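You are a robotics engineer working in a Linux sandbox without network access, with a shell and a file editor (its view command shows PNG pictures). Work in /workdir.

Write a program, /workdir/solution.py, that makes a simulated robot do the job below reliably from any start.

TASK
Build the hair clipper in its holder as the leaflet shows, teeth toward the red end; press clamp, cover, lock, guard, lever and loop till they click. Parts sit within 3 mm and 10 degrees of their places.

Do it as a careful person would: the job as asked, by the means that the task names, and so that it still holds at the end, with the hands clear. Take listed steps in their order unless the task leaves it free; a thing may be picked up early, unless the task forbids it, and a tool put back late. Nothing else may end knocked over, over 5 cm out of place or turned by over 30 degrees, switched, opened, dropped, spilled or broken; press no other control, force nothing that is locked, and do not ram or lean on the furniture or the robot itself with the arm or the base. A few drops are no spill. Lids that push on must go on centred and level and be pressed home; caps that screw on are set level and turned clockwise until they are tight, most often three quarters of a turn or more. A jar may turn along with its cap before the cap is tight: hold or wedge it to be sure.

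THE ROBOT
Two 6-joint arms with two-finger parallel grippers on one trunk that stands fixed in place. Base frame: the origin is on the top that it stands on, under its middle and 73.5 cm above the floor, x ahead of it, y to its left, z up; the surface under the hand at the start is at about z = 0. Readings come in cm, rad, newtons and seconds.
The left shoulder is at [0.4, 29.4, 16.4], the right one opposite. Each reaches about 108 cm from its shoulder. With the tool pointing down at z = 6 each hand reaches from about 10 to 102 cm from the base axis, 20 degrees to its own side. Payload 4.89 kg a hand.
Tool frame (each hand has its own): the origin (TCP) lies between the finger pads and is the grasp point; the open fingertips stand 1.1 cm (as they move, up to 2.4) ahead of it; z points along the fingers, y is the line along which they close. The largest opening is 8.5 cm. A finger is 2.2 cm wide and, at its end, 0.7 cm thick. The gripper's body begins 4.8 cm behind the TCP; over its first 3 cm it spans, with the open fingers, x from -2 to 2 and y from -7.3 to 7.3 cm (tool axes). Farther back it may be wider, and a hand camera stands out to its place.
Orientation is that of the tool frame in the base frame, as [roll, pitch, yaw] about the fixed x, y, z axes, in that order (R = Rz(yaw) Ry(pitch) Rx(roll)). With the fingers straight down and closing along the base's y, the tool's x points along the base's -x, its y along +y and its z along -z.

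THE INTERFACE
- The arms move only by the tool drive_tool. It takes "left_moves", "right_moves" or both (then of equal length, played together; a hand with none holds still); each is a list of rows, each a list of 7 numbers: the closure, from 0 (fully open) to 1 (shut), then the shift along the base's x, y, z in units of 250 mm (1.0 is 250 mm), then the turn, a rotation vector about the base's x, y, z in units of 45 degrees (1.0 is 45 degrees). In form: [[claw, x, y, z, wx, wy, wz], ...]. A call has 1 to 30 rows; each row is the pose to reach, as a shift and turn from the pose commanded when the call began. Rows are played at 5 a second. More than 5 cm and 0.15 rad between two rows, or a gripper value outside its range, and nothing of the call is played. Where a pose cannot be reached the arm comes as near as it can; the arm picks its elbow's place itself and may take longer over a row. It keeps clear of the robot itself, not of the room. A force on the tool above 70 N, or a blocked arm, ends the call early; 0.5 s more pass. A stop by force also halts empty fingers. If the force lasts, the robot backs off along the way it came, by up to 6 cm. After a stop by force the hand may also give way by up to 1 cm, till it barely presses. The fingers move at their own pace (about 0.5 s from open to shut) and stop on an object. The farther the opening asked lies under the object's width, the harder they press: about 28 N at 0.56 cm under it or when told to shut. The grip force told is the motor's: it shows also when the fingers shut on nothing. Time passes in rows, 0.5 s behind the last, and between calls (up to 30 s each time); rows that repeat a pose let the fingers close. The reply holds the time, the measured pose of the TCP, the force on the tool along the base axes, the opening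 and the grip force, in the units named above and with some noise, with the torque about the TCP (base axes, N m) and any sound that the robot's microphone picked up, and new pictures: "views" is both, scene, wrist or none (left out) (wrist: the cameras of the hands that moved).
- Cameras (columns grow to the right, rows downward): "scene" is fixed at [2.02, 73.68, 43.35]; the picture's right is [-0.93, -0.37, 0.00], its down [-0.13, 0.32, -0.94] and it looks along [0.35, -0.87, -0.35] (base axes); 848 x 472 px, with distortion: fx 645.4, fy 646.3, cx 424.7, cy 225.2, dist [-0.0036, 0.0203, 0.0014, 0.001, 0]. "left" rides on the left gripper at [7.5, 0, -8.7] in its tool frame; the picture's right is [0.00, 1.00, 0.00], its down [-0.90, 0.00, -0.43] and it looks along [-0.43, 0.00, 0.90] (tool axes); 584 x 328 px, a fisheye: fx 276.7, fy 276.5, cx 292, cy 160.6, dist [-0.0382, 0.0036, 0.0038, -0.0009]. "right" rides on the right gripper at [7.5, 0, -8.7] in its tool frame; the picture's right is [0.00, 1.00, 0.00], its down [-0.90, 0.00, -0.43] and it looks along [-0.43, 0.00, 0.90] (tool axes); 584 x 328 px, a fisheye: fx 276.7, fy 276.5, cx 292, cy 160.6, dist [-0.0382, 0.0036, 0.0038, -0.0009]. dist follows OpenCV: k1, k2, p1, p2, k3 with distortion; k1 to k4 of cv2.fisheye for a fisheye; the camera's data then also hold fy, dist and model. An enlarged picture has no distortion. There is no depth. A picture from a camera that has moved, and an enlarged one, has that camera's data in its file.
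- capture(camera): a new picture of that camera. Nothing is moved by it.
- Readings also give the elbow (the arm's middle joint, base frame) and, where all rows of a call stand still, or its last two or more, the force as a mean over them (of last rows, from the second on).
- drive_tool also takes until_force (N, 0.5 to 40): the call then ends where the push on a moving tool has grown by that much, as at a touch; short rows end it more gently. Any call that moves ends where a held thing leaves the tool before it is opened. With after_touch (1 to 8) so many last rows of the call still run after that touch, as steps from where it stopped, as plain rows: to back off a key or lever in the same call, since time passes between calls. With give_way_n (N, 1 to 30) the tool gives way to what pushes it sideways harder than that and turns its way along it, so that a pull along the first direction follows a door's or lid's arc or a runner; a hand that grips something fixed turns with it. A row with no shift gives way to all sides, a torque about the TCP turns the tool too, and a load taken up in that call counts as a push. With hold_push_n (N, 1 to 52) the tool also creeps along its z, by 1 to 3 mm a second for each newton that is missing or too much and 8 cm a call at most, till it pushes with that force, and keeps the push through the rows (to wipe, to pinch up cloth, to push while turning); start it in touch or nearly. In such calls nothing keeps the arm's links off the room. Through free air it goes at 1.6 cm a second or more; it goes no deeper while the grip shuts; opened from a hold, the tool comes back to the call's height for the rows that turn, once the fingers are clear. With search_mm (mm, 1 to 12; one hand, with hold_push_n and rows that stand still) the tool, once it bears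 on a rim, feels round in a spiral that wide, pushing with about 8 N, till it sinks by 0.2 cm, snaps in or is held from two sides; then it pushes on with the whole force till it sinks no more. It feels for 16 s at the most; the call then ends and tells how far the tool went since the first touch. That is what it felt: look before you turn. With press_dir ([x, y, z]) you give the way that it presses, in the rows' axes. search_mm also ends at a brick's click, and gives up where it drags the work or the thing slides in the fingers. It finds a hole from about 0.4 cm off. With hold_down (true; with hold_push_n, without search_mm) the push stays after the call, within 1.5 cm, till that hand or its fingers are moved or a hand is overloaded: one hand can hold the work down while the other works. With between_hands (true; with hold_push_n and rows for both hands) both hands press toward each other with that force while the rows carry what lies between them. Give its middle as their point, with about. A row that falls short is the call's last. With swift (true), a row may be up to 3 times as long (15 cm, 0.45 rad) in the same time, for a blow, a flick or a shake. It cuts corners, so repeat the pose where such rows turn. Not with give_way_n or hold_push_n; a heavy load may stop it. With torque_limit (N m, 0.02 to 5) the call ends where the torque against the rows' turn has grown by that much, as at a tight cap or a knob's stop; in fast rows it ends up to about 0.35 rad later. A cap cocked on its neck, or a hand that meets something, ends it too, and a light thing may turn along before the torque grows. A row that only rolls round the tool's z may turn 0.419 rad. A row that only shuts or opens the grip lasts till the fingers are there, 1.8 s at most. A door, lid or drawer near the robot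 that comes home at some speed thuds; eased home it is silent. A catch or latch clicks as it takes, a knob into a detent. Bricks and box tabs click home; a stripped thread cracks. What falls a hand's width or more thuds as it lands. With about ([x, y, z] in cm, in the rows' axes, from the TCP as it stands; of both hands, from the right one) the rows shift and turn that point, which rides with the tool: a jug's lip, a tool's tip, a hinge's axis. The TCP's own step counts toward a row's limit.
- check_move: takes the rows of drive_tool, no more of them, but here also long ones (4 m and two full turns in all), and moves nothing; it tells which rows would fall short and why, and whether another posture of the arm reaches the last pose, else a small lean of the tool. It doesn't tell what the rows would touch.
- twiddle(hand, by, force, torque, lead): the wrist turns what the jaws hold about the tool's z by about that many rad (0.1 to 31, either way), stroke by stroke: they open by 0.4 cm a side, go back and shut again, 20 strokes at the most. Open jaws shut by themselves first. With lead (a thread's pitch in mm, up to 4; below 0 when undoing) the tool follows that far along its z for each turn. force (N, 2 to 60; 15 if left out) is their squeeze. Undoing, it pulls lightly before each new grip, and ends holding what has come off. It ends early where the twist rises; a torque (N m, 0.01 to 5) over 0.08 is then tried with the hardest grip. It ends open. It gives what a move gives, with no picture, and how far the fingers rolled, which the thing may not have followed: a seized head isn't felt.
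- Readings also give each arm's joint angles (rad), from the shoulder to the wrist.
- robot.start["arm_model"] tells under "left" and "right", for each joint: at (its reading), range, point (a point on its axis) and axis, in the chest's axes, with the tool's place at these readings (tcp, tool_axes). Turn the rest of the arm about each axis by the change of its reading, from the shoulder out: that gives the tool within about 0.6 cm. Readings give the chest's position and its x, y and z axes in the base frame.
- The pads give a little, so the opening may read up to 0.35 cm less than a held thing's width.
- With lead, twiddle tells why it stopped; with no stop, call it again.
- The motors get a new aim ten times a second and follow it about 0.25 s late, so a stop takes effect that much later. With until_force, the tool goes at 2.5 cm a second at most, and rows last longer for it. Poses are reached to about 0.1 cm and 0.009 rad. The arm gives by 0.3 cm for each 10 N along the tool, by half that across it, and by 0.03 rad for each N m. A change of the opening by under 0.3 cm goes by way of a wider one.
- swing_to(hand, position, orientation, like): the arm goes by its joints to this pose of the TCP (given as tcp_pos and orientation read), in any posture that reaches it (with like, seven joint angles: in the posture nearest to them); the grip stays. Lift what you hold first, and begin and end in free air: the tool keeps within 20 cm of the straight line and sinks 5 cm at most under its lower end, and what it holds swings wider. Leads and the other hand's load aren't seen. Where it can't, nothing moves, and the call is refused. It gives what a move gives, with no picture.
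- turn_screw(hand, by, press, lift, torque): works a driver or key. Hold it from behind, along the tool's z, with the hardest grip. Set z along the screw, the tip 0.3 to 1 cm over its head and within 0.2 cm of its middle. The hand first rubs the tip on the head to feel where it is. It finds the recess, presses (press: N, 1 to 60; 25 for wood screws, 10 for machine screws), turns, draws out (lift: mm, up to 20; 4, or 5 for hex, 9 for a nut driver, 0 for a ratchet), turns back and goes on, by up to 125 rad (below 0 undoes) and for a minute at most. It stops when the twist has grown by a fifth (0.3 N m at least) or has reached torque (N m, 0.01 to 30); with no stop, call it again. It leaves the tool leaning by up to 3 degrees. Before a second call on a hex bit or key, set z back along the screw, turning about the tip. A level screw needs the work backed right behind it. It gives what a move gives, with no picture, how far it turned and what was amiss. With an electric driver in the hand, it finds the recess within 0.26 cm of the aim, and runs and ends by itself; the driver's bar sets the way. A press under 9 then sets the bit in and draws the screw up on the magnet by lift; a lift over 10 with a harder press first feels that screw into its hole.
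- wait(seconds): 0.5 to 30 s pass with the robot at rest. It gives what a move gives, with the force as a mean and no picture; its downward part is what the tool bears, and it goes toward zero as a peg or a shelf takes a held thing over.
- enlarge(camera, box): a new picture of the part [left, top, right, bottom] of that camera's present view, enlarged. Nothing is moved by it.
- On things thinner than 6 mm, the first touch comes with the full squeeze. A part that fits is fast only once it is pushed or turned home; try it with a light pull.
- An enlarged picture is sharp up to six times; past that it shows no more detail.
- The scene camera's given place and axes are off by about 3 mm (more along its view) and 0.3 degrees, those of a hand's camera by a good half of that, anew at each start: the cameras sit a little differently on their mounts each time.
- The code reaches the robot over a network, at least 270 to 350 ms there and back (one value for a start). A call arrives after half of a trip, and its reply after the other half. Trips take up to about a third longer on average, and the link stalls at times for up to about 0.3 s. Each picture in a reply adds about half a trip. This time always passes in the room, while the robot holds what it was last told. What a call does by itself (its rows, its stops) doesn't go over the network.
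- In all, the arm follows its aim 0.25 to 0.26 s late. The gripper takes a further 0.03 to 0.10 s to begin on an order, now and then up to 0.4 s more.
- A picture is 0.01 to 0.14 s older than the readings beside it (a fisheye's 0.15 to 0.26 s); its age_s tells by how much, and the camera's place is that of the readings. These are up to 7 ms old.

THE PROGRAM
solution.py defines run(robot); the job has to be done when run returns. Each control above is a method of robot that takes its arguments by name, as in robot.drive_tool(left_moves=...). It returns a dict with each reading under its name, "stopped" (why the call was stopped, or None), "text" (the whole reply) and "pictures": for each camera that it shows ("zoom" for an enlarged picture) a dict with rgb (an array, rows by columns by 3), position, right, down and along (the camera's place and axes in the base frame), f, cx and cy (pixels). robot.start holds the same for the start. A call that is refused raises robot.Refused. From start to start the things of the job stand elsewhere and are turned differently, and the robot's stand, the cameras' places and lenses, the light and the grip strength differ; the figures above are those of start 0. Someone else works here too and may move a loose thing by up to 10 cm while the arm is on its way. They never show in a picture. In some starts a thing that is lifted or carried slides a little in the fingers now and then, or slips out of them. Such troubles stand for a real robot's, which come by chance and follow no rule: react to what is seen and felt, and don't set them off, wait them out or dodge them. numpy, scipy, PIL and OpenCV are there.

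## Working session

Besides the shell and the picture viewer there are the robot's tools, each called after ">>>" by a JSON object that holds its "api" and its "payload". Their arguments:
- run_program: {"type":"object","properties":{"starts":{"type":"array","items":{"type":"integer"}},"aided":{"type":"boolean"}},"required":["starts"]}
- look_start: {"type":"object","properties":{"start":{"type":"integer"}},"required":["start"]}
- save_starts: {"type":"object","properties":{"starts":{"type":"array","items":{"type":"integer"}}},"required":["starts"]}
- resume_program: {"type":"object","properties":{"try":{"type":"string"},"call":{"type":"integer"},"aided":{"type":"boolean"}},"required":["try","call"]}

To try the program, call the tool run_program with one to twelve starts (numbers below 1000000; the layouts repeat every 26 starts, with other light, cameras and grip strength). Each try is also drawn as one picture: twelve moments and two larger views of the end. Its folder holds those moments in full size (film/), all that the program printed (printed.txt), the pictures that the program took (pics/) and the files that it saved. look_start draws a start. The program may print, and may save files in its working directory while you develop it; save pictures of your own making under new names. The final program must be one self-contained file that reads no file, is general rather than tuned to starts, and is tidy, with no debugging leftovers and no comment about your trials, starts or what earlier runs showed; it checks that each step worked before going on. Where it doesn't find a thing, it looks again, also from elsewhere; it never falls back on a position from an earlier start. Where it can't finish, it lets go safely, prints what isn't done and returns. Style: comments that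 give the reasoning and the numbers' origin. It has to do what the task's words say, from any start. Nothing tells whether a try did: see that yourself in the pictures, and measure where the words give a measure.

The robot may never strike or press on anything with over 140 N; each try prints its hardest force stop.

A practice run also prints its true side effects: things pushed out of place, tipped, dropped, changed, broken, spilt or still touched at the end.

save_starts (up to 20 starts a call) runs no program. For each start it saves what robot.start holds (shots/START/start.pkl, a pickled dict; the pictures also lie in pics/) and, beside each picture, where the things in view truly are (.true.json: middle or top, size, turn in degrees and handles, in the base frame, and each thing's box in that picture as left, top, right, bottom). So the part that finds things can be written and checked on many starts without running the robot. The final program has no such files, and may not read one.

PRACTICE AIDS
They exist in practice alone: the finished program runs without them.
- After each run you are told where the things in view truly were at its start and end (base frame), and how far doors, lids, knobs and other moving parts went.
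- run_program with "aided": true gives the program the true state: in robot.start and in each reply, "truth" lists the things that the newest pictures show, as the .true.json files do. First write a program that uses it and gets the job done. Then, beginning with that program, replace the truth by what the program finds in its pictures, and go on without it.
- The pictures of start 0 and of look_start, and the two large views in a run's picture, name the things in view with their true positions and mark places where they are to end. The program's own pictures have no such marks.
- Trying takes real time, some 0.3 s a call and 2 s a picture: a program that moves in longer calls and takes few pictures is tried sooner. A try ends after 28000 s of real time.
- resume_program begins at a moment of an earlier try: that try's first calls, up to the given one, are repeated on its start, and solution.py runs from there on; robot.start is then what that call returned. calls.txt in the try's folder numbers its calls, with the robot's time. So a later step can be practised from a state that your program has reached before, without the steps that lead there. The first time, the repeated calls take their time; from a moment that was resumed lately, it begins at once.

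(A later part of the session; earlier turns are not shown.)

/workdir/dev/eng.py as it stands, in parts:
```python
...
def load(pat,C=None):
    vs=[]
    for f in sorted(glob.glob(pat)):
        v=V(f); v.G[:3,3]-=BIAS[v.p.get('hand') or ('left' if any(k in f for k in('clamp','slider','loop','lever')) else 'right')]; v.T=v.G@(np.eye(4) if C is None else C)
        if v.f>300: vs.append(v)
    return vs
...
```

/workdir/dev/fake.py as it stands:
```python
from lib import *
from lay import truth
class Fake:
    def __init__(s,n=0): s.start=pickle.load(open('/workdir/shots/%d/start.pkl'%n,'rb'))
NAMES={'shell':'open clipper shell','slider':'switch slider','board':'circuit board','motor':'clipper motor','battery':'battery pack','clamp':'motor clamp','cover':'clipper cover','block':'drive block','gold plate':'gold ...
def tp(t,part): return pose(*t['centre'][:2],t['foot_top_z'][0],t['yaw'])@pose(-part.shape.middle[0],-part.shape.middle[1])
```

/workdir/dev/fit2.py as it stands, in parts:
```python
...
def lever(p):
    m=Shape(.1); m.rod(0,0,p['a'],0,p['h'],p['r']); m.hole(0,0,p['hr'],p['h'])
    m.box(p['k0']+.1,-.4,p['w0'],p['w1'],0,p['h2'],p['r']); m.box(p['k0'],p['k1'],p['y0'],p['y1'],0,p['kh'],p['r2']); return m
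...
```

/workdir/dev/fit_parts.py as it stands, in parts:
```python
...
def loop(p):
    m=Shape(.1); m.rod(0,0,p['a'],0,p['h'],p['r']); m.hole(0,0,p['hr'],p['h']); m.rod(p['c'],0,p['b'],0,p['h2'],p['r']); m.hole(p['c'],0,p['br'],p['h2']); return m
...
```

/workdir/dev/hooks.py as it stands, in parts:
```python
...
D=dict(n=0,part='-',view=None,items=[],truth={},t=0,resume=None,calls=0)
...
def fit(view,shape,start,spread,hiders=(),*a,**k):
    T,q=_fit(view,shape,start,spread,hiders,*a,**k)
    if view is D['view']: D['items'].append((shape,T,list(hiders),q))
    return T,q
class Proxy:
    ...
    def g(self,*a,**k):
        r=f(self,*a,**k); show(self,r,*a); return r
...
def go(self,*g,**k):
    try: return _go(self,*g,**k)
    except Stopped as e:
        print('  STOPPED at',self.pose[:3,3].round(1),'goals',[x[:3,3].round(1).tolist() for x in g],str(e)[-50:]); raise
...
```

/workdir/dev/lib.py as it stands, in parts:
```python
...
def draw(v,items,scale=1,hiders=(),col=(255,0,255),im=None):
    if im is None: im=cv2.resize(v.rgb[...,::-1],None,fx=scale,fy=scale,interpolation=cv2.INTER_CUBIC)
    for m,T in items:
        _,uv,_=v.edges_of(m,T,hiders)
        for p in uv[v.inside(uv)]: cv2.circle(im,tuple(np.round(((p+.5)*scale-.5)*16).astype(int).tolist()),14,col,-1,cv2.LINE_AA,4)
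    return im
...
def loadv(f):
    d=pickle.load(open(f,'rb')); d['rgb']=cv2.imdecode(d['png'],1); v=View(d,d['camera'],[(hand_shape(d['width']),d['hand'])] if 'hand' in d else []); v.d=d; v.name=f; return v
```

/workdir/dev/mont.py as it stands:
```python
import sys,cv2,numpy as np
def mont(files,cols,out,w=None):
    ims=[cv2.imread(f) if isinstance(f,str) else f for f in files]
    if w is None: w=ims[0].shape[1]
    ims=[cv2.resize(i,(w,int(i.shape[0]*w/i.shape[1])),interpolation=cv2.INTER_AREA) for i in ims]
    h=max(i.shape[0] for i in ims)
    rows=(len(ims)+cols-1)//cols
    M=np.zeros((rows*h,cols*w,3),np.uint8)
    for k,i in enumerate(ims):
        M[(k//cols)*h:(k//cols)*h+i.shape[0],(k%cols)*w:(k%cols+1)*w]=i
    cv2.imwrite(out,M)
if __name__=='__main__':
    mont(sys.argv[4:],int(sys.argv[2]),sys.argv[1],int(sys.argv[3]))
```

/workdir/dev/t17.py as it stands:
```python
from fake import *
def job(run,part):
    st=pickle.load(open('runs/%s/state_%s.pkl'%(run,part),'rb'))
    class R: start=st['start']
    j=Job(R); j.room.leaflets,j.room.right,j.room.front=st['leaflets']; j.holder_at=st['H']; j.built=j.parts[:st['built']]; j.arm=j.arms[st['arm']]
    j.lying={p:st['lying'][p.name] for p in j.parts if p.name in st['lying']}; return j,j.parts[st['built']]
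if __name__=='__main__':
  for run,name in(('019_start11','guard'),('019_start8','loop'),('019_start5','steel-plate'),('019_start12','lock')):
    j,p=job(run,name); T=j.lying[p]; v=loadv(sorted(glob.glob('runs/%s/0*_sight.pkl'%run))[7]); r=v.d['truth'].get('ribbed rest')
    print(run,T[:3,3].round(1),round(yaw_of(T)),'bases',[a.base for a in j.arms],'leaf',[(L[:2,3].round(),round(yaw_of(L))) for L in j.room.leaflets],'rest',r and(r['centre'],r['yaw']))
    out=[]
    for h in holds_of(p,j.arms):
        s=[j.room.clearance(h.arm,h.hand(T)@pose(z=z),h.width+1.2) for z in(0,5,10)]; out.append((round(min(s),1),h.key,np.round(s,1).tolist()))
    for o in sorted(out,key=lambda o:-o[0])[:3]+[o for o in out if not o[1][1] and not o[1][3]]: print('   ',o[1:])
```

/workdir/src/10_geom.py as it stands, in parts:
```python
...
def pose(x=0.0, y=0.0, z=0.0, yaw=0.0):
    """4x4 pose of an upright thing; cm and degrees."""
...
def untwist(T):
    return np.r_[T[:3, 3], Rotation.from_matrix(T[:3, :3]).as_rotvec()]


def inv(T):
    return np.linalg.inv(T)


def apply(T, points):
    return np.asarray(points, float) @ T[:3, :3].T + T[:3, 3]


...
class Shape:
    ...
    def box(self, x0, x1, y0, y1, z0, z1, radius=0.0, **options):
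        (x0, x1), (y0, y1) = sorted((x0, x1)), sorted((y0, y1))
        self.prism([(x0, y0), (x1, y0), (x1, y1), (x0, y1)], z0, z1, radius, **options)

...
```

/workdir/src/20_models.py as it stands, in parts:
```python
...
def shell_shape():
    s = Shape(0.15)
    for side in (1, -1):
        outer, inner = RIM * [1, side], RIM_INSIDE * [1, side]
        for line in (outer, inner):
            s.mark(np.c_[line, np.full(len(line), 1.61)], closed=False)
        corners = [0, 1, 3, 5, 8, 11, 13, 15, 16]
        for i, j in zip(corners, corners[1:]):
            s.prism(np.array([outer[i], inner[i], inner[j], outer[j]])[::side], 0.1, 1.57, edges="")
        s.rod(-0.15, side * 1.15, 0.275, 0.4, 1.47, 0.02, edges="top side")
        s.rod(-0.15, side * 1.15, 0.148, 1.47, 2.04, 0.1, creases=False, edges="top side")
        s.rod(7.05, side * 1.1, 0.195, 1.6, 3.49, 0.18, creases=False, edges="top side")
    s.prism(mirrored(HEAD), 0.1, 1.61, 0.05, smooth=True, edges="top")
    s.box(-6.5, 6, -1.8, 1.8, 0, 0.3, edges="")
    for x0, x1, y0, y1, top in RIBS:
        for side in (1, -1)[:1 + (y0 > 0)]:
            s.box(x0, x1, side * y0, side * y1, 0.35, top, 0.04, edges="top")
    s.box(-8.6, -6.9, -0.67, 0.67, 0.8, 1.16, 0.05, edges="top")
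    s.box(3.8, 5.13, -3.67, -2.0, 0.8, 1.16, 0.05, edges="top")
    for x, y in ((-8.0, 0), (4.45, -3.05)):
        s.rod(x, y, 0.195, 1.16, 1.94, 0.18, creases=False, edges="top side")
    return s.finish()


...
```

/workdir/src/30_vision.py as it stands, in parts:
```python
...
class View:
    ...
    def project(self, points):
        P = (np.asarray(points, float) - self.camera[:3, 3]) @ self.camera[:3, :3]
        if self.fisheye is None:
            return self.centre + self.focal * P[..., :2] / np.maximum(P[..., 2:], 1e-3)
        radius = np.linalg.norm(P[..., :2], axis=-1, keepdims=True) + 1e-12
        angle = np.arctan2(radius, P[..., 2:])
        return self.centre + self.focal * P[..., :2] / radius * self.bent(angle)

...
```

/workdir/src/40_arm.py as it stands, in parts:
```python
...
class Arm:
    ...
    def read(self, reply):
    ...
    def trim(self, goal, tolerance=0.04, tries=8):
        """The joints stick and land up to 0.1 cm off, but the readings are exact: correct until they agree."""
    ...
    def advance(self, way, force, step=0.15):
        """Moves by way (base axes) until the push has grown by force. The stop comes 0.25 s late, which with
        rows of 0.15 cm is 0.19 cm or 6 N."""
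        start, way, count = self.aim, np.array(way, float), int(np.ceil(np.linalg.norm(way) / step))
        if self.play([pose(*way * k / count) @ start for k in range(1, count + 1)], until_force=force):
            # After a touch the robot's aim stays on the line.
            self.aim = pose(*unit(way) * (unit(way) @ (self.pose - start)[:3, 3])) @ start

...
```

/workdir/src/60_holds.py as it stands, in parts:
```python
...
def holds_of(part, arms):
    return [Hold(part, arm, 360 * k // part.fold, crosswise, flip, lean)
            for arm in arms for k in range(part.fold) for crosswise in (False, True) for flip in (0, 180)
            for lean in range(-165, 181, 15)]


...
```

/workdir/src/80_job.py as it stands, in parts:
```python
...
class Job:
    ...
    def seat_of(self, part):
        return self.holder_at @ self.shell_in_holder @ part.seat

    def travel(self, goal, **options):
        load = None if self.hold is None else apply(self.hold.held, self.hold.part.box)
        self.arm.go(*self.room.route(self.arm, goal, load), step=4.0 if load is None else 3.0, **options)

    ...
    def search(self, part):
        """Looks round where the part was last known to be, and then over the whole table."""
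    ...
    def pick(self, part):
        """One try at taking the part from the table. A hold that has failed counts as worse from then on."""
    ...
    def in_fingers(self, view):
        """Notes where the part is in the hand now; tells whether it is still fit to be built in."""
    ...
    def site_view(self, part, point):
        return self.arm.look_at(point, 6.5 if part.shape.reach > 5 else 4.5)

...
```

```bash
cd /workdir && cat > dev/exp5.py <<'E'
def xrun(self):
    part=self.parts[len(self.built)]; self.holds=holds_of(part,self.arms); D['part']=part.name
    for _ in range(4):
        if self.hold is None: self.pick(part)
    arm,hold=self.arm,self.hold; hover=pose(z=5 if part.pivots else part.entry+1.5)
    def look():
        self.travel(hover@self.seat_of(part)@inv(hold.held))
        view=self.site_view(part,apply(arm.pose@hold.held,part.shape.middle)-[0,0,hover[2,3]/2.5]); self.in_fingers(view)
        hiders=[(part.shape,arm.pose@hold.held)]+[(p.shape,self.seat_of(p)) for p in self.built[1:]]
        best=max((fit(view,self.parts[0].shape,self.seat_of(self.parts[0])@pose(0,y),[.05,.05,0,0,0,.005],hiders,reaches=(.1,.07,.05)) for y in(-.15,0,.15)),key=lambda f:f[1])
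        print('  pin in holder',apply(inv(self.holder_at)@best[0],part.seat[:3,3]),'q %.2f'%best[1],'truth',D['truth'].get('open clipper shell'))
        return best[0]@part.seat@inv(hold.held)
    for r in (.3,.2,.12):
      for dx,dy in((0,1),(0,-1),(1,0),(-1,0)):
        goal=look(); g=pose(*(self.holder_at[:3,:3]@[r*dx,r*dy,0]))@goal; above=pose(z=part.entry+.3)@g
        arm.go(above); arm.trim(above); arm.advance([0,0,-.8],2,.06)
        print('OFFSET',r*dx,r*dy,'gap %.2f'%(arm.pose[2,3]-g[2,3]),arm.reply['stopped'] is not None,'F',inv(self.holder_at)[:3,:3]@arm.force)
        if 'snap' in arm.heard: return
_run=xrun
E
./mk hooks "D['resume']='/workdir/runs/023_start17/state_lever.pkl'" exp5
```

```text
(no output)
```

>>> {"api": "resume_program", "payload": {"try": "023_start17", "call": 401, "aided": true}}

```text
start 17: the program ran to its end; ended at 1013 s after 82 calls; force stops 0; side effects: clip cover is still touched; clip lever is still touched; picture: runs/024_start17/film.png
truly, at the start (base frame, cm): open clipper shell middle [42.3, 32.4, 1.7], turned -109.0 degrees; switch slider middle [23.2, 45.2, 0.9], turned 177.0 degrees; circuit board middle [34.0, -12.3, 2.0], turned -90.0 degrees; battery pack middle [21.3, 2.2, 1.0], turned -79.0 degrees; clipper motor middle [19.5, 13.2, 0.9], turned -175.0 degrees; drive block middle [11.0, -7.6, 0.5], turned 125.0 degrees; gold comb plate middle [34.0, -18.0, 1.5], turned -90.0 degrees; steel comb plate middle [34.0, -24.8, 1.6], turned -90.0 degrees; motor clamp middle [14.9, 9.3, 0.8], turned 23.0 degrees; clipper cover middle [43.8, -16.1, 1.0], turned 123.0 degrees; plate lock middle [45.6, -3.7, 0.5], turned 47.0 degrees; grey guard comb middle [26.0, -9.8, 0.9], turned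 74.0 degrees; taper lever middle [17.4, 25.5, 0.6], turned 48.0 degrees; hanging loop middle [28.5, 31.9, 0.5], turned 143.0 degrees; clipper leaflet middle [61.1, 6.4, 13.3], turned -89.0 degrees; ribbed rest middle [34.0, -19.0, 0.7], turned -90.0 degrees
truly, at the end (base frame, cm): open clipper shell middle [34.3, 6.8, 4.7], turned -90.0 degrees; switch slider middle [35.0, 6.1, 4.3], turned 180.0 degrees; circuit board middle [35.1, 6.1, 5.0], turned -90.0 degrees; battery pack middle [35.1, 10.4, 4.4], turned -90.0 degrees; clipper motor middle [35.0, 2.8, 4.3], turned -90.0 degrees; drive block middle [35.1, -0.6, 5.0], turned -91.0 degrees; gold comb plate middle [35.1, -1.2, 5.6], turned -91.0 degrees; steel comb plate middle [35.1, -1.3, 5.9], turned -90.0 degrees; motor clamp middle [35.1, 3.1, 4.8], turned 89.0 degrees; clipper cover middle [35.1, 7.4, 5.6], turned -90.0 degrees; plate lock middle [35.1, -0.2, 6.6], turned 89.0 degrees; grey guard comb middle [35.1, -2.9, 6.2], turned -91.0 degrees; taper lever middle [32.0, 3.9, 6.3], turned -92.0 degrees; hanging loop middle [28.5, 31.9, 0.5], turned 143.0 degrees; ribbed rest middle [34.0, -19.0, 0.7], turned -90.0 degrees; clipper leaflet middle [61.1, 6.4, 13.3], turned -89.0 degrees
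12 83] stopped in row 2 (right hand): TOUCH [-0.7, -0.9, 2.1] 4.01
OFFSET -0.12 0.0 gap 1.56 True F [ 0.9   -0.699  2.1  ]
```

```bash
cd /workdir && cut -c1-170 runs/024_start17/log.txt; python3 dev/mont.py v/a.png 3 500 $(ls runs/024_start17/*.jpg | sed -n 2,7p)
```

```text
  recognise True q [0.73 0.49 0.48] at [17.4, 25.5, 0.6] err [-0.1  0. ] 1 tilt 0 est 0
  grasp ('right', False, 0, 0) w 4.01 [ 0.006 -0.011 -0.003  0.    -0.003 -0.004] 150
  in fingers True [ 0.   -0.01  0.    0.   -0.    0.  ] q0 0.70 max 0.76 w 4.01
  pin in holder [ 3.086 -2.936  4.16 ] q 0.39 truth {'name': 'open clipper shell', 'centre': [34.3, 6.8, 4.7], 'size': [17.3, 6.0, 3.4], 'yaw': -90.0, 'tilt': 0, 'foot_to
      [937 420] stopped in row 3 (right hand): TOUCH [-4.1, -2.5, 4.7] 4.01
OFFSET 0.0 0.3 gap 1.78 True F [ 2.503 -4.098  4.7  ]
  in fingers True [ 0. -0. -0. -0.  0.  0.] q0 0.72 max 0.76 w 4.01
  pin in holder [ 3.108 -2.955  4.16 ] q 0.35 truth {'name': 'open clipper shell', 'centre': [34.4, 6.8, 4.7], 'size': [17.3, 6.0, 3.4], 'yaw': -90.0, 'tilt': 0, 'foot_to
      [948 429] stopped in row 8 (right hand): TOUCH [-0.9, -0.6, -0.2] 4.01
OFFSET 0.0 -0.3 gap 0.73 True F [ 0.601 -0.9   -0.2  ]
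  in fingers True [ 0. -0.  0.  0.  0.  0.] q0 0.69 max 0.75 w 4.01
  pin in holder [ 3.105 -2.953  4.16 ] q 0.26 truth {'name': 'open clipper shell', 'centre': [34.4, 6.8, 4.7], 'size': [17.3, 6.0, 3.4], 'yaw': -90.0, 'tilt': 0, 'foot_to
      [952 433] stopped in row 3 (right hand): TOUCH [-1.6, 0.9, 3.2] 4.01
OFFSET 0.3 0.0 gap 1.56 True F [-0.899 -1.601  3.2  ]
  in fingers True [-0. -0.  0. -0. -0.  0.] q0 0.70 max 0.75 w 4.01
  pin in holder [ 3.119 -2.964  4.16 ] q 0.24 truth {'name': 'open clipper shell', 'centre': [34.4, 6.7, 4.7], 'size': [17.3, 6.0, 3.4], 'yaw': -90.0, 'tilt': 0, 'foot_to
      [960 439] stopped in row 7 (right hand): TOUCH [0.4, -0.3, 0.3] 4.01
OFFSET -0.3 0.0 gap 0.75 True F [0.3 0.4 0.3]
  in fingers True [-0.  0.  0. -0. -0.  0.] q0 0.69 max 0.75 w 4.01
  pin in holder [ 3.103 -3.083  4.16 ] q 0.24 truth {'name': 'open clipper shell', 'centre': [34.4, 6.7, 4.7], 'size': [17.3, 6.0, 3.4], 'yaw': -90.0, 'tilt': 0, 'foot_to
      [965 443] stopped in row 5 (right hand): TOUCH [-1.6, -0.6, 3.1] 4.01
OFFSET 0.0 0.2 gap 1.57 True F [ 0.601 -1.6    3.1  ]
  in fingers True [-0. -0. -0. -0.  0.  0.] q0 0.70 max 0.74 w 4.01
  pin in holder [ 3.104 -2.954  4.16 ] q 0.22 truth {'name': 'open clipper shell', 'centre': [34.4, 6.7, 4.7], 'size': [17.3, 6.0, 3.4], 'yaw': -90.0, 'tilt': 0, 'foot_to
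      [978 455] stopped in row 8 (right hand): TOUCH [0.8, 0.3, -0.3] 4.01
OFFSET 0.0 -0.2 gap 0.73 True F [-0.301  0.8   -0.3  ]
  in fingers True [-0. -0.  0.  0.  0.  0.] q0 0.71 max 0.76 w 4.01
  pin in holder [ 3.125 -2.959  4.16 ] q 0.26 truth {'name': 'open clipper shell', 'centre': [34.4, 6.7, 4.7], 'size': [17.3, 6.0, 3.4], 'yaw': -90.0, 'tilt': 0, 'foot_to
OFFSET 0.2 0.0 gap 0.39 False F [-0.8    0.399 -0.4  ]
  in fingers True [-0.  0. -0.  0.  0.  0.] q0 0.71 max 0.75 w 4.01
  pin in holder [ 3.108 -2.953  4.16 ] q 0.24 truth {'name': 'open clipper shell', 'centre': [34.3, 6.7, 4.7], 'size': [17.3, 6.0, 3.4], 'yaw': -90.0, 'tilt': 0, 'foot_to
      [993 466] stopped in row 3 (right hand): TOUCH [-0.5, -0.9, 2.7] 4.01
OFFSET -0.2 0.0 gap 1.54 True F [ 0.9   -0.499  2.7  ]
  in fingers True [ 0.  0.  0. -0. -0.  0.] q0 0.69 max 0.74 w 4.01
  pin in holder [ 3.117 -2.961  4.16 ] q 0.35 truth {'name': 'open clipper shell', 'centre': [34.3, 6.8, 4.7], 'size': [17.3, 6.0, 3.4], 'yaw': -90.0, 'tilt': 0, 'foot_to
      [997 470] stopped in row 2 (right hand): TOUCH [-4.7, -0.4, 2.0] 4.01
OFFSET 0.0 0.12 gap 1.59 True F [ 0.403 -4.7    2.   ]
  in fingers True [-0. -0. -0.  0. -0.  0.] q0 0.72 max 0.76 w 4.01
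  pin in holder [ 3.111 -2.952  4.16 ] q 0.35 truth {'name': 'open clipper shell', 'centre': [34.3, 6.8, 4.7], 'size': [17.3, 6.0, 3.4], 'yaw': -90.0, 'tilt': 0, 'foot_to
      [1004 475] stopped in row 8 (right hand): TOUCH [0.7, -0.7, 0.6] 4.01
OFFSET 0.0 -0.12 gap 0.74 True F [0.7 0.7 0.6]
  in fingers True [-0. -0. -0. -0. -0.  0.] q0 0.73 max 0.76 w 4.01
  pin in holder [ 3.122 -2.943  4.16 ] q 0.40 truth {'name': 'open clipper shell', 'centre': [34.3, 6.8, 4.7], 'size': [17.3, 6.0, 3.4], 'yaw': -90.0, 'tilt': 0, 'foot_to
      [1008 479] stopped in row 2 (right hand): TOUCH [-2.1, -1.2, 0.7] 4.01
OFFSET 0.12 0.0 gap 1.03 True F [ 1.201 -2.099  0.7  ]
  in fingers True [-0. -0. -0.  0.  0.  0.] q0 0.72 max 0.77 w 4.01
  pin in holder [ 3.104 -2.934  4.16 ] q 0.30 truth {'name': 'open clipper shell', 'centre': [34.3, 6.8, 4.7], 'size': [17.3, 6.0, 3.4], 'yaw': -90.0, 'tilt': 0, 'foot_to
      [1013 483] stopped in row 2 (right hand): TOUCH [-0.7, -0.9, 2.1] 4.01
OFFSET -0.12 0.0 gap 1.56 True F [ 0.9   -0.699  2.1  ]
```

View /workdir/v/a.png

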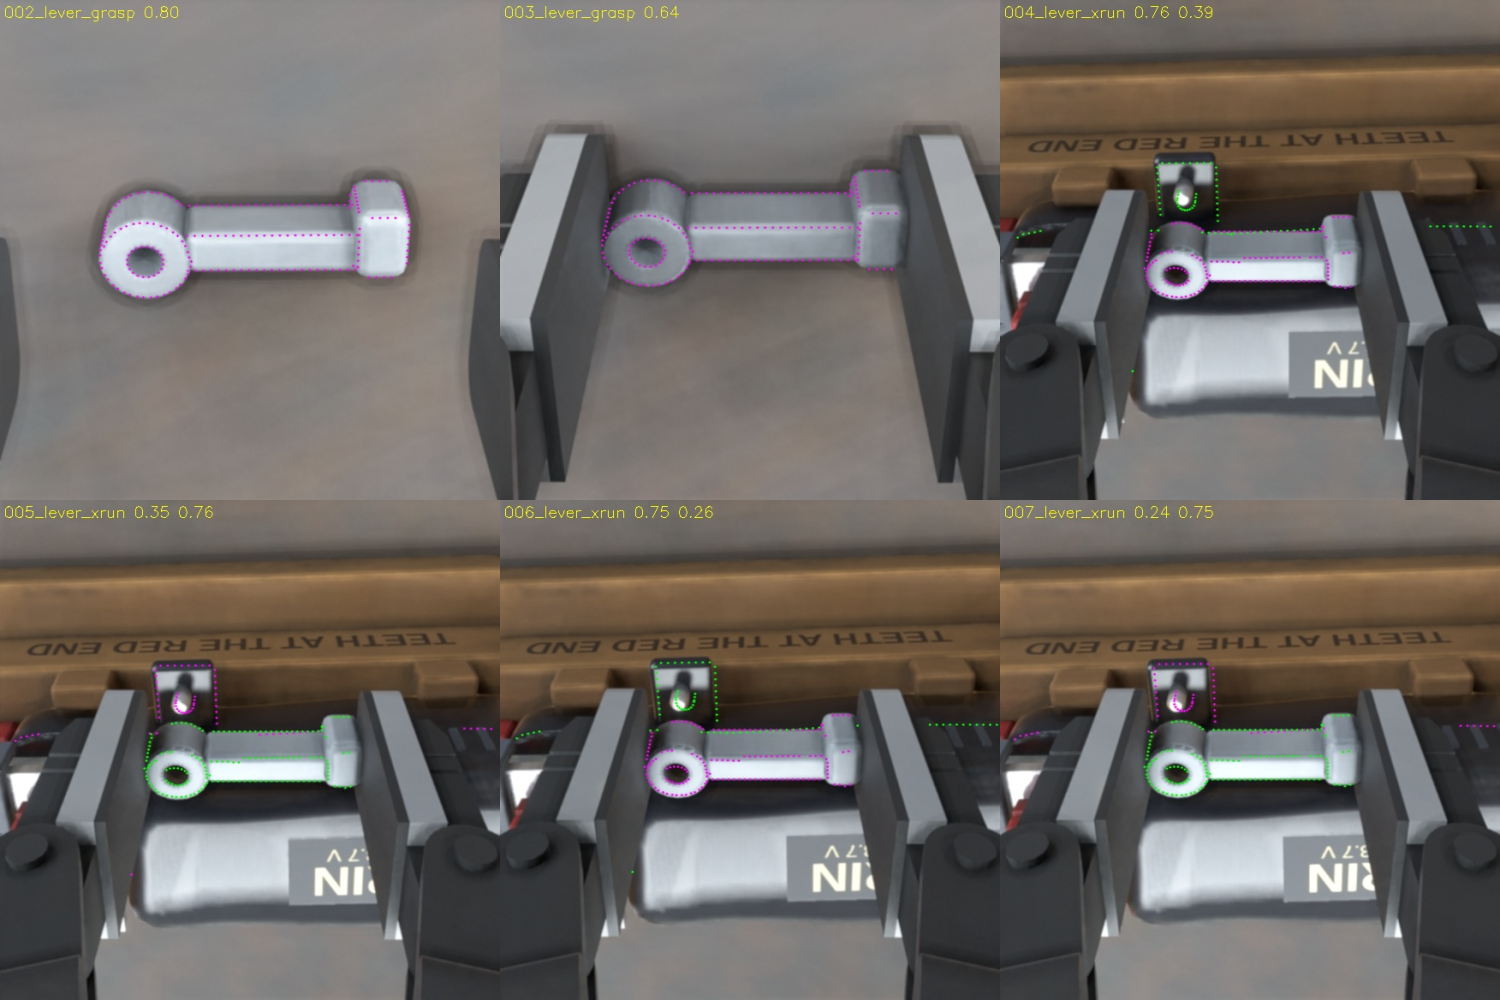

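```bash
cd /workdir && cat > dev/t32.py <<'E'
# shell fit in insert views: plain against specular-free
from t17 import *
import re,copy,collections,multiprocessing as mp
def one(f):
    run,name=re.search(r'runs/(.*)/\d+_(.*)_(?:insert|seat_seen)',f).groups(); j,p=job(run,name); j.shell_in_holder=pickle.load(open('runs/%s/state_%s.pkl'%(run,name),'rb'))['S']
    v=loadv(f); held=[T for n,T,q in v.d['items'] if n in(p.name,'imprint')]
    hid=[(p.shape,held[0])]+[(b.shape,j.seat_of(b)) for b in j.built[1:]]; sh=j.parts[0].shape
    H,_=fit(v,j.holder,j.holder_at,[.05,.05,0,0,0,.003],hid+[(sh,j.seat_of(j.parts[0]))]); S0=H@j.shell_in_holder; out=[]
    w=copy.copy(v); w.smooth=2*(v.smooth-v.smooth.min(2,keepdims=True))
    for u in(v,w):
        S,q=fit(u,sh,S0,[.05,.05,0,0,0,.005],hid); out+=[*(apply(inv(S0)@S,p.seat[:3,3])-p.seat[:3,3])[:2],q]
    return name,f,out
if __name__=='__main__':
    fs=[]
    for d in sorted(glob.glob('runs/0[12][379]_start*')):
        for n in sys.argv[1:]:
            fs+=sorted(glob.glob(d+'/[0-9]*_%s_insert.pkl'%n))[:1]
    R=collections.defaultdict(list)
    for n,f,o in mp.Pool(2).map(one,fs):
        R[n].append(o)
        if n in('lever','loop'): print(f[5:],np.round(o,2))
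    for n,r in R.items(): r=np.array(r); print(n.ljust(12),len(r),'mean',r.mean(0).round(2),'std',r.std(0).round(2))
E
python3 dev/t32.py block gold-plate steel-plate lock guard lever loop cover clamp
```

```text
017_start1/082_lever_insert.pkl [-0.01  0.02  0.35 -0.02 -0.02  0.17]
017_start1/087_loop_insert.pkl [0. 0. 0. 0. 0. 0.]
017_start3/087_lever_insert.pkl [ 0.05 -0.    0.38  0.03 -0.04  0.29]
017_start3/095_loop_insert.pkl [-0. -0.  0. -0. -0.  0.]
017_start4/082_lever_insert.pkl [0.07 0.04 0.36 0.05 0.04 0.1 ]
017_start4/087_loop_insert.pkl [ 0.03 -0.1   0.58  0.02 -0.07  0.31]
019_start13/082_lever_insert.pkl [-0.    0.06  0.35 -0.04  0.    0.15]
019_start13/087_loop_insert.pkl [-0.    0.01  0.59  0.01  0.01  0.36]
019_start14/095_lever_insert.pkl [ 0.02  0.05  0.37 -0.02  0.04  0.21]
019_start14/100_loop_insert.pkl [-0.01 -0.12  0.65  0.01 -0.1   0.39]
019_start15/085_lever_insert.pkl [-0.06 -0.    0.45 -0.07 -0.02  0.24]
019_start15/090_loop_insert.pkl [-0.02 -0.08  0.48 -0.   -0.08  0.37]
019_start16/093_lever_insert.pkl [ 0.    0.09  0.31 -0.01  0.01  0.18]
019_start16/098_loop_insert.pkl [-0.01 -0.08  0.59 -0.02 -0.05  0.31]
019_start8/100_lever_insert.pkl [-0.02  0.02  0.35 -0.05  0.    0.2 ]
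019_start9/084_lever_insert.pkl [ 0.01 -0.01  0.69  0.02 -0.01  0.26]
019_start9/089_loop_insert.pkl [-0.04 -0.05  0.53 -0.03 -0.02  0.29]
023_start17/111_lever_insert.pkl [0.01 0.09 0.29 0.02 0.01 0.17]
023_start18/086_lever_insert.pkl [ 0.03 -0.02  0.49  0.01 -0.    0.31]
023_start19/100_lever_insert.pkl [ 0.02 -0.05  0.46  0.02 -0.04  0.36]
023_start19/105_loop_insert.pkl [ 0.01 -0.07  0.49  0.   -0.06  0.23]
023_start20/085_lever_insert.pkl [ 0.03 -0.01  0.26  0.03  0.01  0.17]
023_start20/093_loop_insert.pkl [-0.01 -0.05  0.49  0.   -0.02  0.28]
block        17 mean [-0.02 -0.01  0.53  0.02 -0.    0.4 ] std [0.02 0.02 0.07 0.02 0.02 0.09]
gold-plate   17 mean [ 0.01  0.    0.58  0.04 -0.    0.36] std [0.02 0.01 0.06 0.02 0.01 0.06]
steel-plate  16 mean [ 0.    0.    0.55  0.03 -0.    0.41] std [0.02 0.01 0.09 0.02 0.01 0.04]
lock         16 mean [-0.01  0.    0.5   0.01 -0.    0.32] std [0.02 0.01 0.05 0.02 0.01 0.05]
guard        13 mean [ 0.   -0.01  0.08 -0.    0.01  0.06] std [0.01 0.01 0.12 0.   0.03 0.09]
lever        13 mean [ 0.01  0.02  0.39 -0.   -0.    0.22] std [0.03 0.04 0.11 0.03 0.02 0.07]
loop         10 mean [-0.01 -0.05  0.44 -0.   -0.04  0.26] std [0.02 0.04 0.23 0.01 0.04 0.14]
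cover        17 mean [ 0.   -0.01  0.34  0.01  0.    0.26] std [0.02 0.01 0.05 0.02 0.01 0.06]
clamp        19 mean [-0.   -0.    0.71  0.   -0.    0.64] std [0.02 0.01 0.05 0.02 0.01 0.05]
```

```bash
cd /workdir && cat > dev/t33.py <<'E'
from t17 import *
import re,copy
j,p=job('023_start17','lever'); j.shell_in_holder=pickle.load(open('runs/023_start17/state_lever.pkl','rb'))['S']; sh=j.parts[0].shape
log=open('runs/024_start17/log.txt').read()
pins=[np.array(x.split(),float) for x in re.findall(r'pin in holder \[(.*?)\]',log)]; offs=re.findall(r'OFFSET (\S+) (\S+) gap (\S+)',log); ims=[]
for f,pin,(dx,dy,gap) in zip(sorted(glob.glob('runs/024_start17/*xrun.pkl')),pins,offs):
    v=loadv(f); held=[T for n,T,q in v.d['items'] if n=='imprint'][0]
    hid=[(p.shape,held)]+[(b.shape,j.seat_of(b)) for b in j.built[1:]]
    H,_=fit(v,j.holder,j.holder_at,[.05,.05,0,0,0,.003],hid+[(sh,j.seat_of(j.parts[0]))])
    w=copy.copy(v); w.smooth=2*(v.smooth-v.smooth.min(2,keepdims=True))
    S,q=fit(w,sh,H@j.shell_in_holder,[.1,.1,0,0,0,.005],hid); est=apply(inv(j.holder_at)@S,p.seat[:3,3])
    print(est[:2].round(2),'q %.2f'%q,'tried at',(pin[:2]+[float(dx),float(dy)]-est[:2]).round(2),'gap',gap,'H',untwist(inv(j.holder_at)@H)[:2].round(2))
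    c=v.project(apply(S,p.seat[:3,3])); r=90; im=draw(v,[(sh,S),(p.shape,held)],2,hid[1:]); c=(c*2).astype(int); ims.append(im[c[1]-150:c[1]+330,c[0]-160:c[0]+160])
mont(ims,6,'v/a.png')
E
python3 dev/t33.py
```

```text
[ 3.11 -2.96] q 0.23 tried at [-0.02  0.33] gap 1.78 H [0.   0.05]
[ 3.15 -3.05] q 0.29 tried at [-0.04 -0.2 ] gap 0.73 H [0.   0.04]
[ 3.19 -2.99] q 0.27 tried at [0.22 0.04] gap 1.56 H [0.02 0.05]
[ 3.22 -3.05] q 0.26 tried at [-0.4   0.09] gap 0.75 H [0.02 0.04]
[ 3.2  -3.07] q 0.32 tried at [-0.1   0.19] gap 1.57 H [0.   0.05]
[ 3.2  -3.05] q 0.27 tried at [-0.1  -0.11] gap 0.73 H [0.02 0.05]
[ 3.18 -3.08] q 0.27 tried at [0.15 0.12] gap 0.39 H [0.01 0.02]
[ 3.21 -2.96] q 0.24 tried at [-0.3   0.01] gap 1.54 H [0.   0.05]
[ 3.11 -3.01] q 0.25 tried at [0.   0.17] gap 1.59 H [0.02 0.04]
[ 3.14 -2.97] q 0.24 tried at [-0.03 -0.1 ] gap 0.74 H [0.03 0.04]
[ 3.11 -3.03] q 0.28 tried at [0.13 0.09] gap 1.03 H [0.01 0.04]
[ 3.15 -2.96] q 0.21 tried at [-0.16  0.03] gap 1.56 H [0.02 0.05]
```

View /workdir/v/a.png

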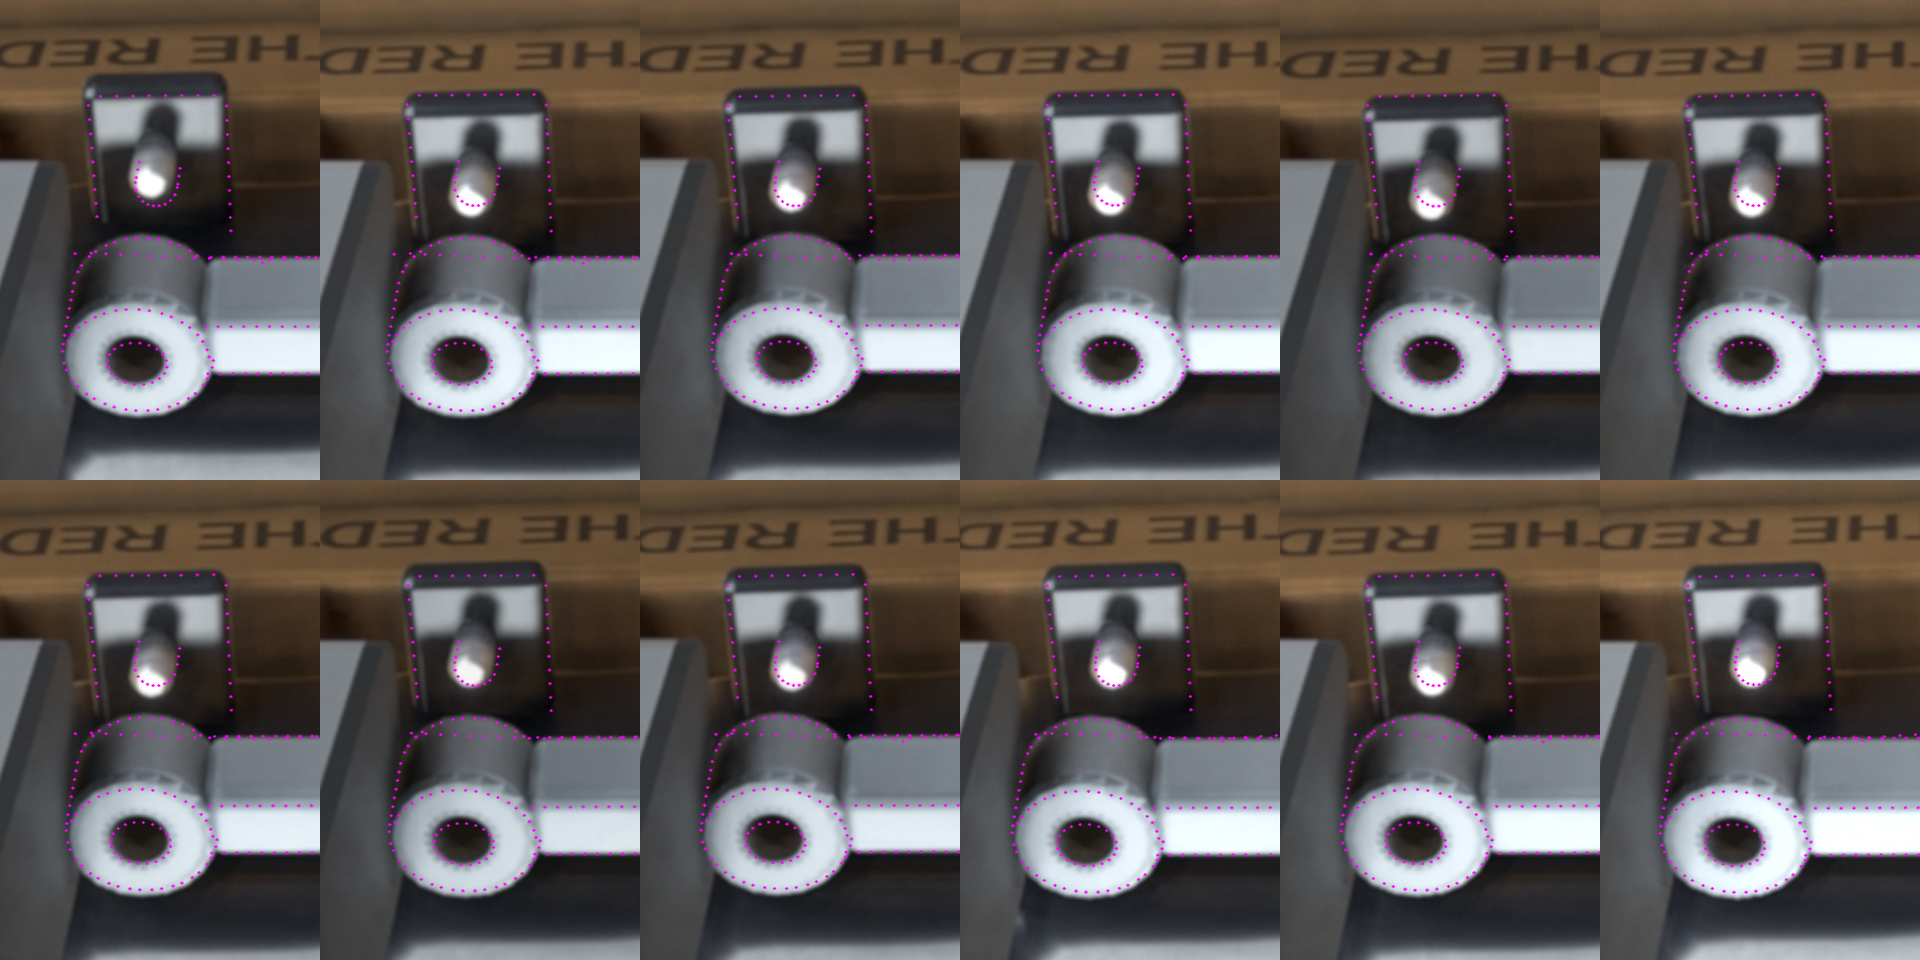

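```bash
cd /workdir && python3 - <<'E'
import re
s=open('src/20_models.py').read()
s=s.replace('''    s.box(-8.6, -6.9, -0.67, 0.67, 0.8, 1.16, 0.05, edges="top")
    s.box(3.8, 5.13, -3.67, -2.0, 0.8, 1.16, 0.05, edges="top")
''','''    s.box(-8.6, -6.9, -0.67, 0.67, 0.8, 1.16, 0.05)
    s.box(3.8, 5.13, -3.67, -2.0, 0.8, 1.16, 0.05)
''')
open('src/20_models.py','w').write(s)
E
cat > dev/t33.py <<'E'
from t17 import *
import re,copy
name=sys.argv[1]; ims=[]
fs=[f for d in sorted(glob.glob('runs/0[12][379]_start*')) for f in sorted(glob.glob(d+'/[0-9]*_%s_insert.pkl'%name))[:1]]+(['runs/023_start17/112_lever_insert.pkl'] if name=='lever' else [])
for f in fs:
    run=f.split('/')[1]; j,p=job(run,name); j.shell_in_holder=pickle.load(open('runs/%s/state_%s.pkl'%(run,name),'rb'))['S']; sh=j.parts[0].shape
    v=loadv(f); held=[T for n,T,q in v.d['items'] if n in('imprint',name)][0]
    hid=[(p.shape,held)]+[(b.shape,j.seat_of(b)) for b in j.built[1:]]
    H,_=fit(v,j.holder,j.holder_at,[.05,.05,0,0,0,.003],hid+[(sh,j.seat_of(j.parts[0]))]); S0=H@j.shell_in_holder
    S,q=fit(v,sh,S0,[.05,.05,0,0,0,.005],hid); print(f,(apply(inv(S0)@S,p.seat[:3,3])-p.seat[:3,3])[:2].round(2),'q %.2f'%q)
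    c=v.project(apply(S,p.seat[:3,3])); im=draw(v,[(sh,S)],3,hid); c=(c*3).astype(int); im=cv2.warpAffine(im,np.c_[np.eye(2),160-c].astype(float),(320,320)); ims.append(im)
mont(ims,6,'v/%s.png'%name)
E
python3 dev/t33.py lever; python3 dev/t33.py loop; python3 - <<'E'
import cv2,numpy as np
cv2.imwrite('/workdir/v/a.png',np.vstack([cv2.imread('/workdir/v/lever.png'),cv2.imread('/workdir/v/loop.png')]))
E
```

```text
runs/017_start1/082_lever_insert.pkl [-0.02  0.03] q 0.37
runs/017_start3/087_lever_insert.pkl [0.06 0.03] q 0.43
runs/017_start4/082_lever_insert.pkl [0.08 0.04] q 0.35
runs/019_start13/082_lever_insert.pkl [-0.02  0.01] q 0.37
runs/019_start14/095_lever_insert.pkl [0.01 0.02] q 0.41
runs/019_start15/085_lever_insert.pkl [-0.07  0.01] q 0.48
runs/019_start16/093_lever_insert.pkl [ 0.01 -0.01] q 0.51
runs/019_start8/100_lever_insert.pkl [-0.03  0.  ] q 0.38
runs/019_start9/084_lever_insert.pkl [ 0.01 -0.01] q 0.66
runs/023_start17/111_lever_insert.pkl [0.04 0.01] q 0.34
runs/023_start18/086_lever_insert.pkl [ 0.02 -0.  ] q 0.54
runs/023_start19/100_lever_insert.pkl [ 0.02 -0.04] q 0.45
runs/023_start20/085_lever_insert.pkl [ 0.05 -0.  ] q 0.33
runs/023_start17/112_lever_insert.pkl [-0.06 -0.07] q 0.46
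runs/017_start1/087_loop_insert.pkl [0. 0.] q 0.00
runs/017_start3/095_loop_insert.pkl [-0.01  0.  ] q 0.09
runs/017_start4/087_loop_insert.pkl [ 0.03 -0.1 ] q 0.58
runs/019_start13/087_loop_insert.pkl [0.01 0.01] q 0.57
runs/019_start14/100_loop_insert.pkl [ 0.   -0.12] q 0.66
runs/019_start15/090_loop_insert.pkl [-0.01 -0.09] q 0.60
runs/019_start16/098_loop_insert.pkl [-0.01 -0.08] q 0.59
runs/019_start9/089_loop_insert.pkl [-0.04 -0.05] q 0.53
runs/023_start19/105_loop_insert.pkl [ 0.02 -0.07] q 0.44
runs/023_start20/093_loop_insert.pkl [ 0.02 -0.04] q 0.54
```

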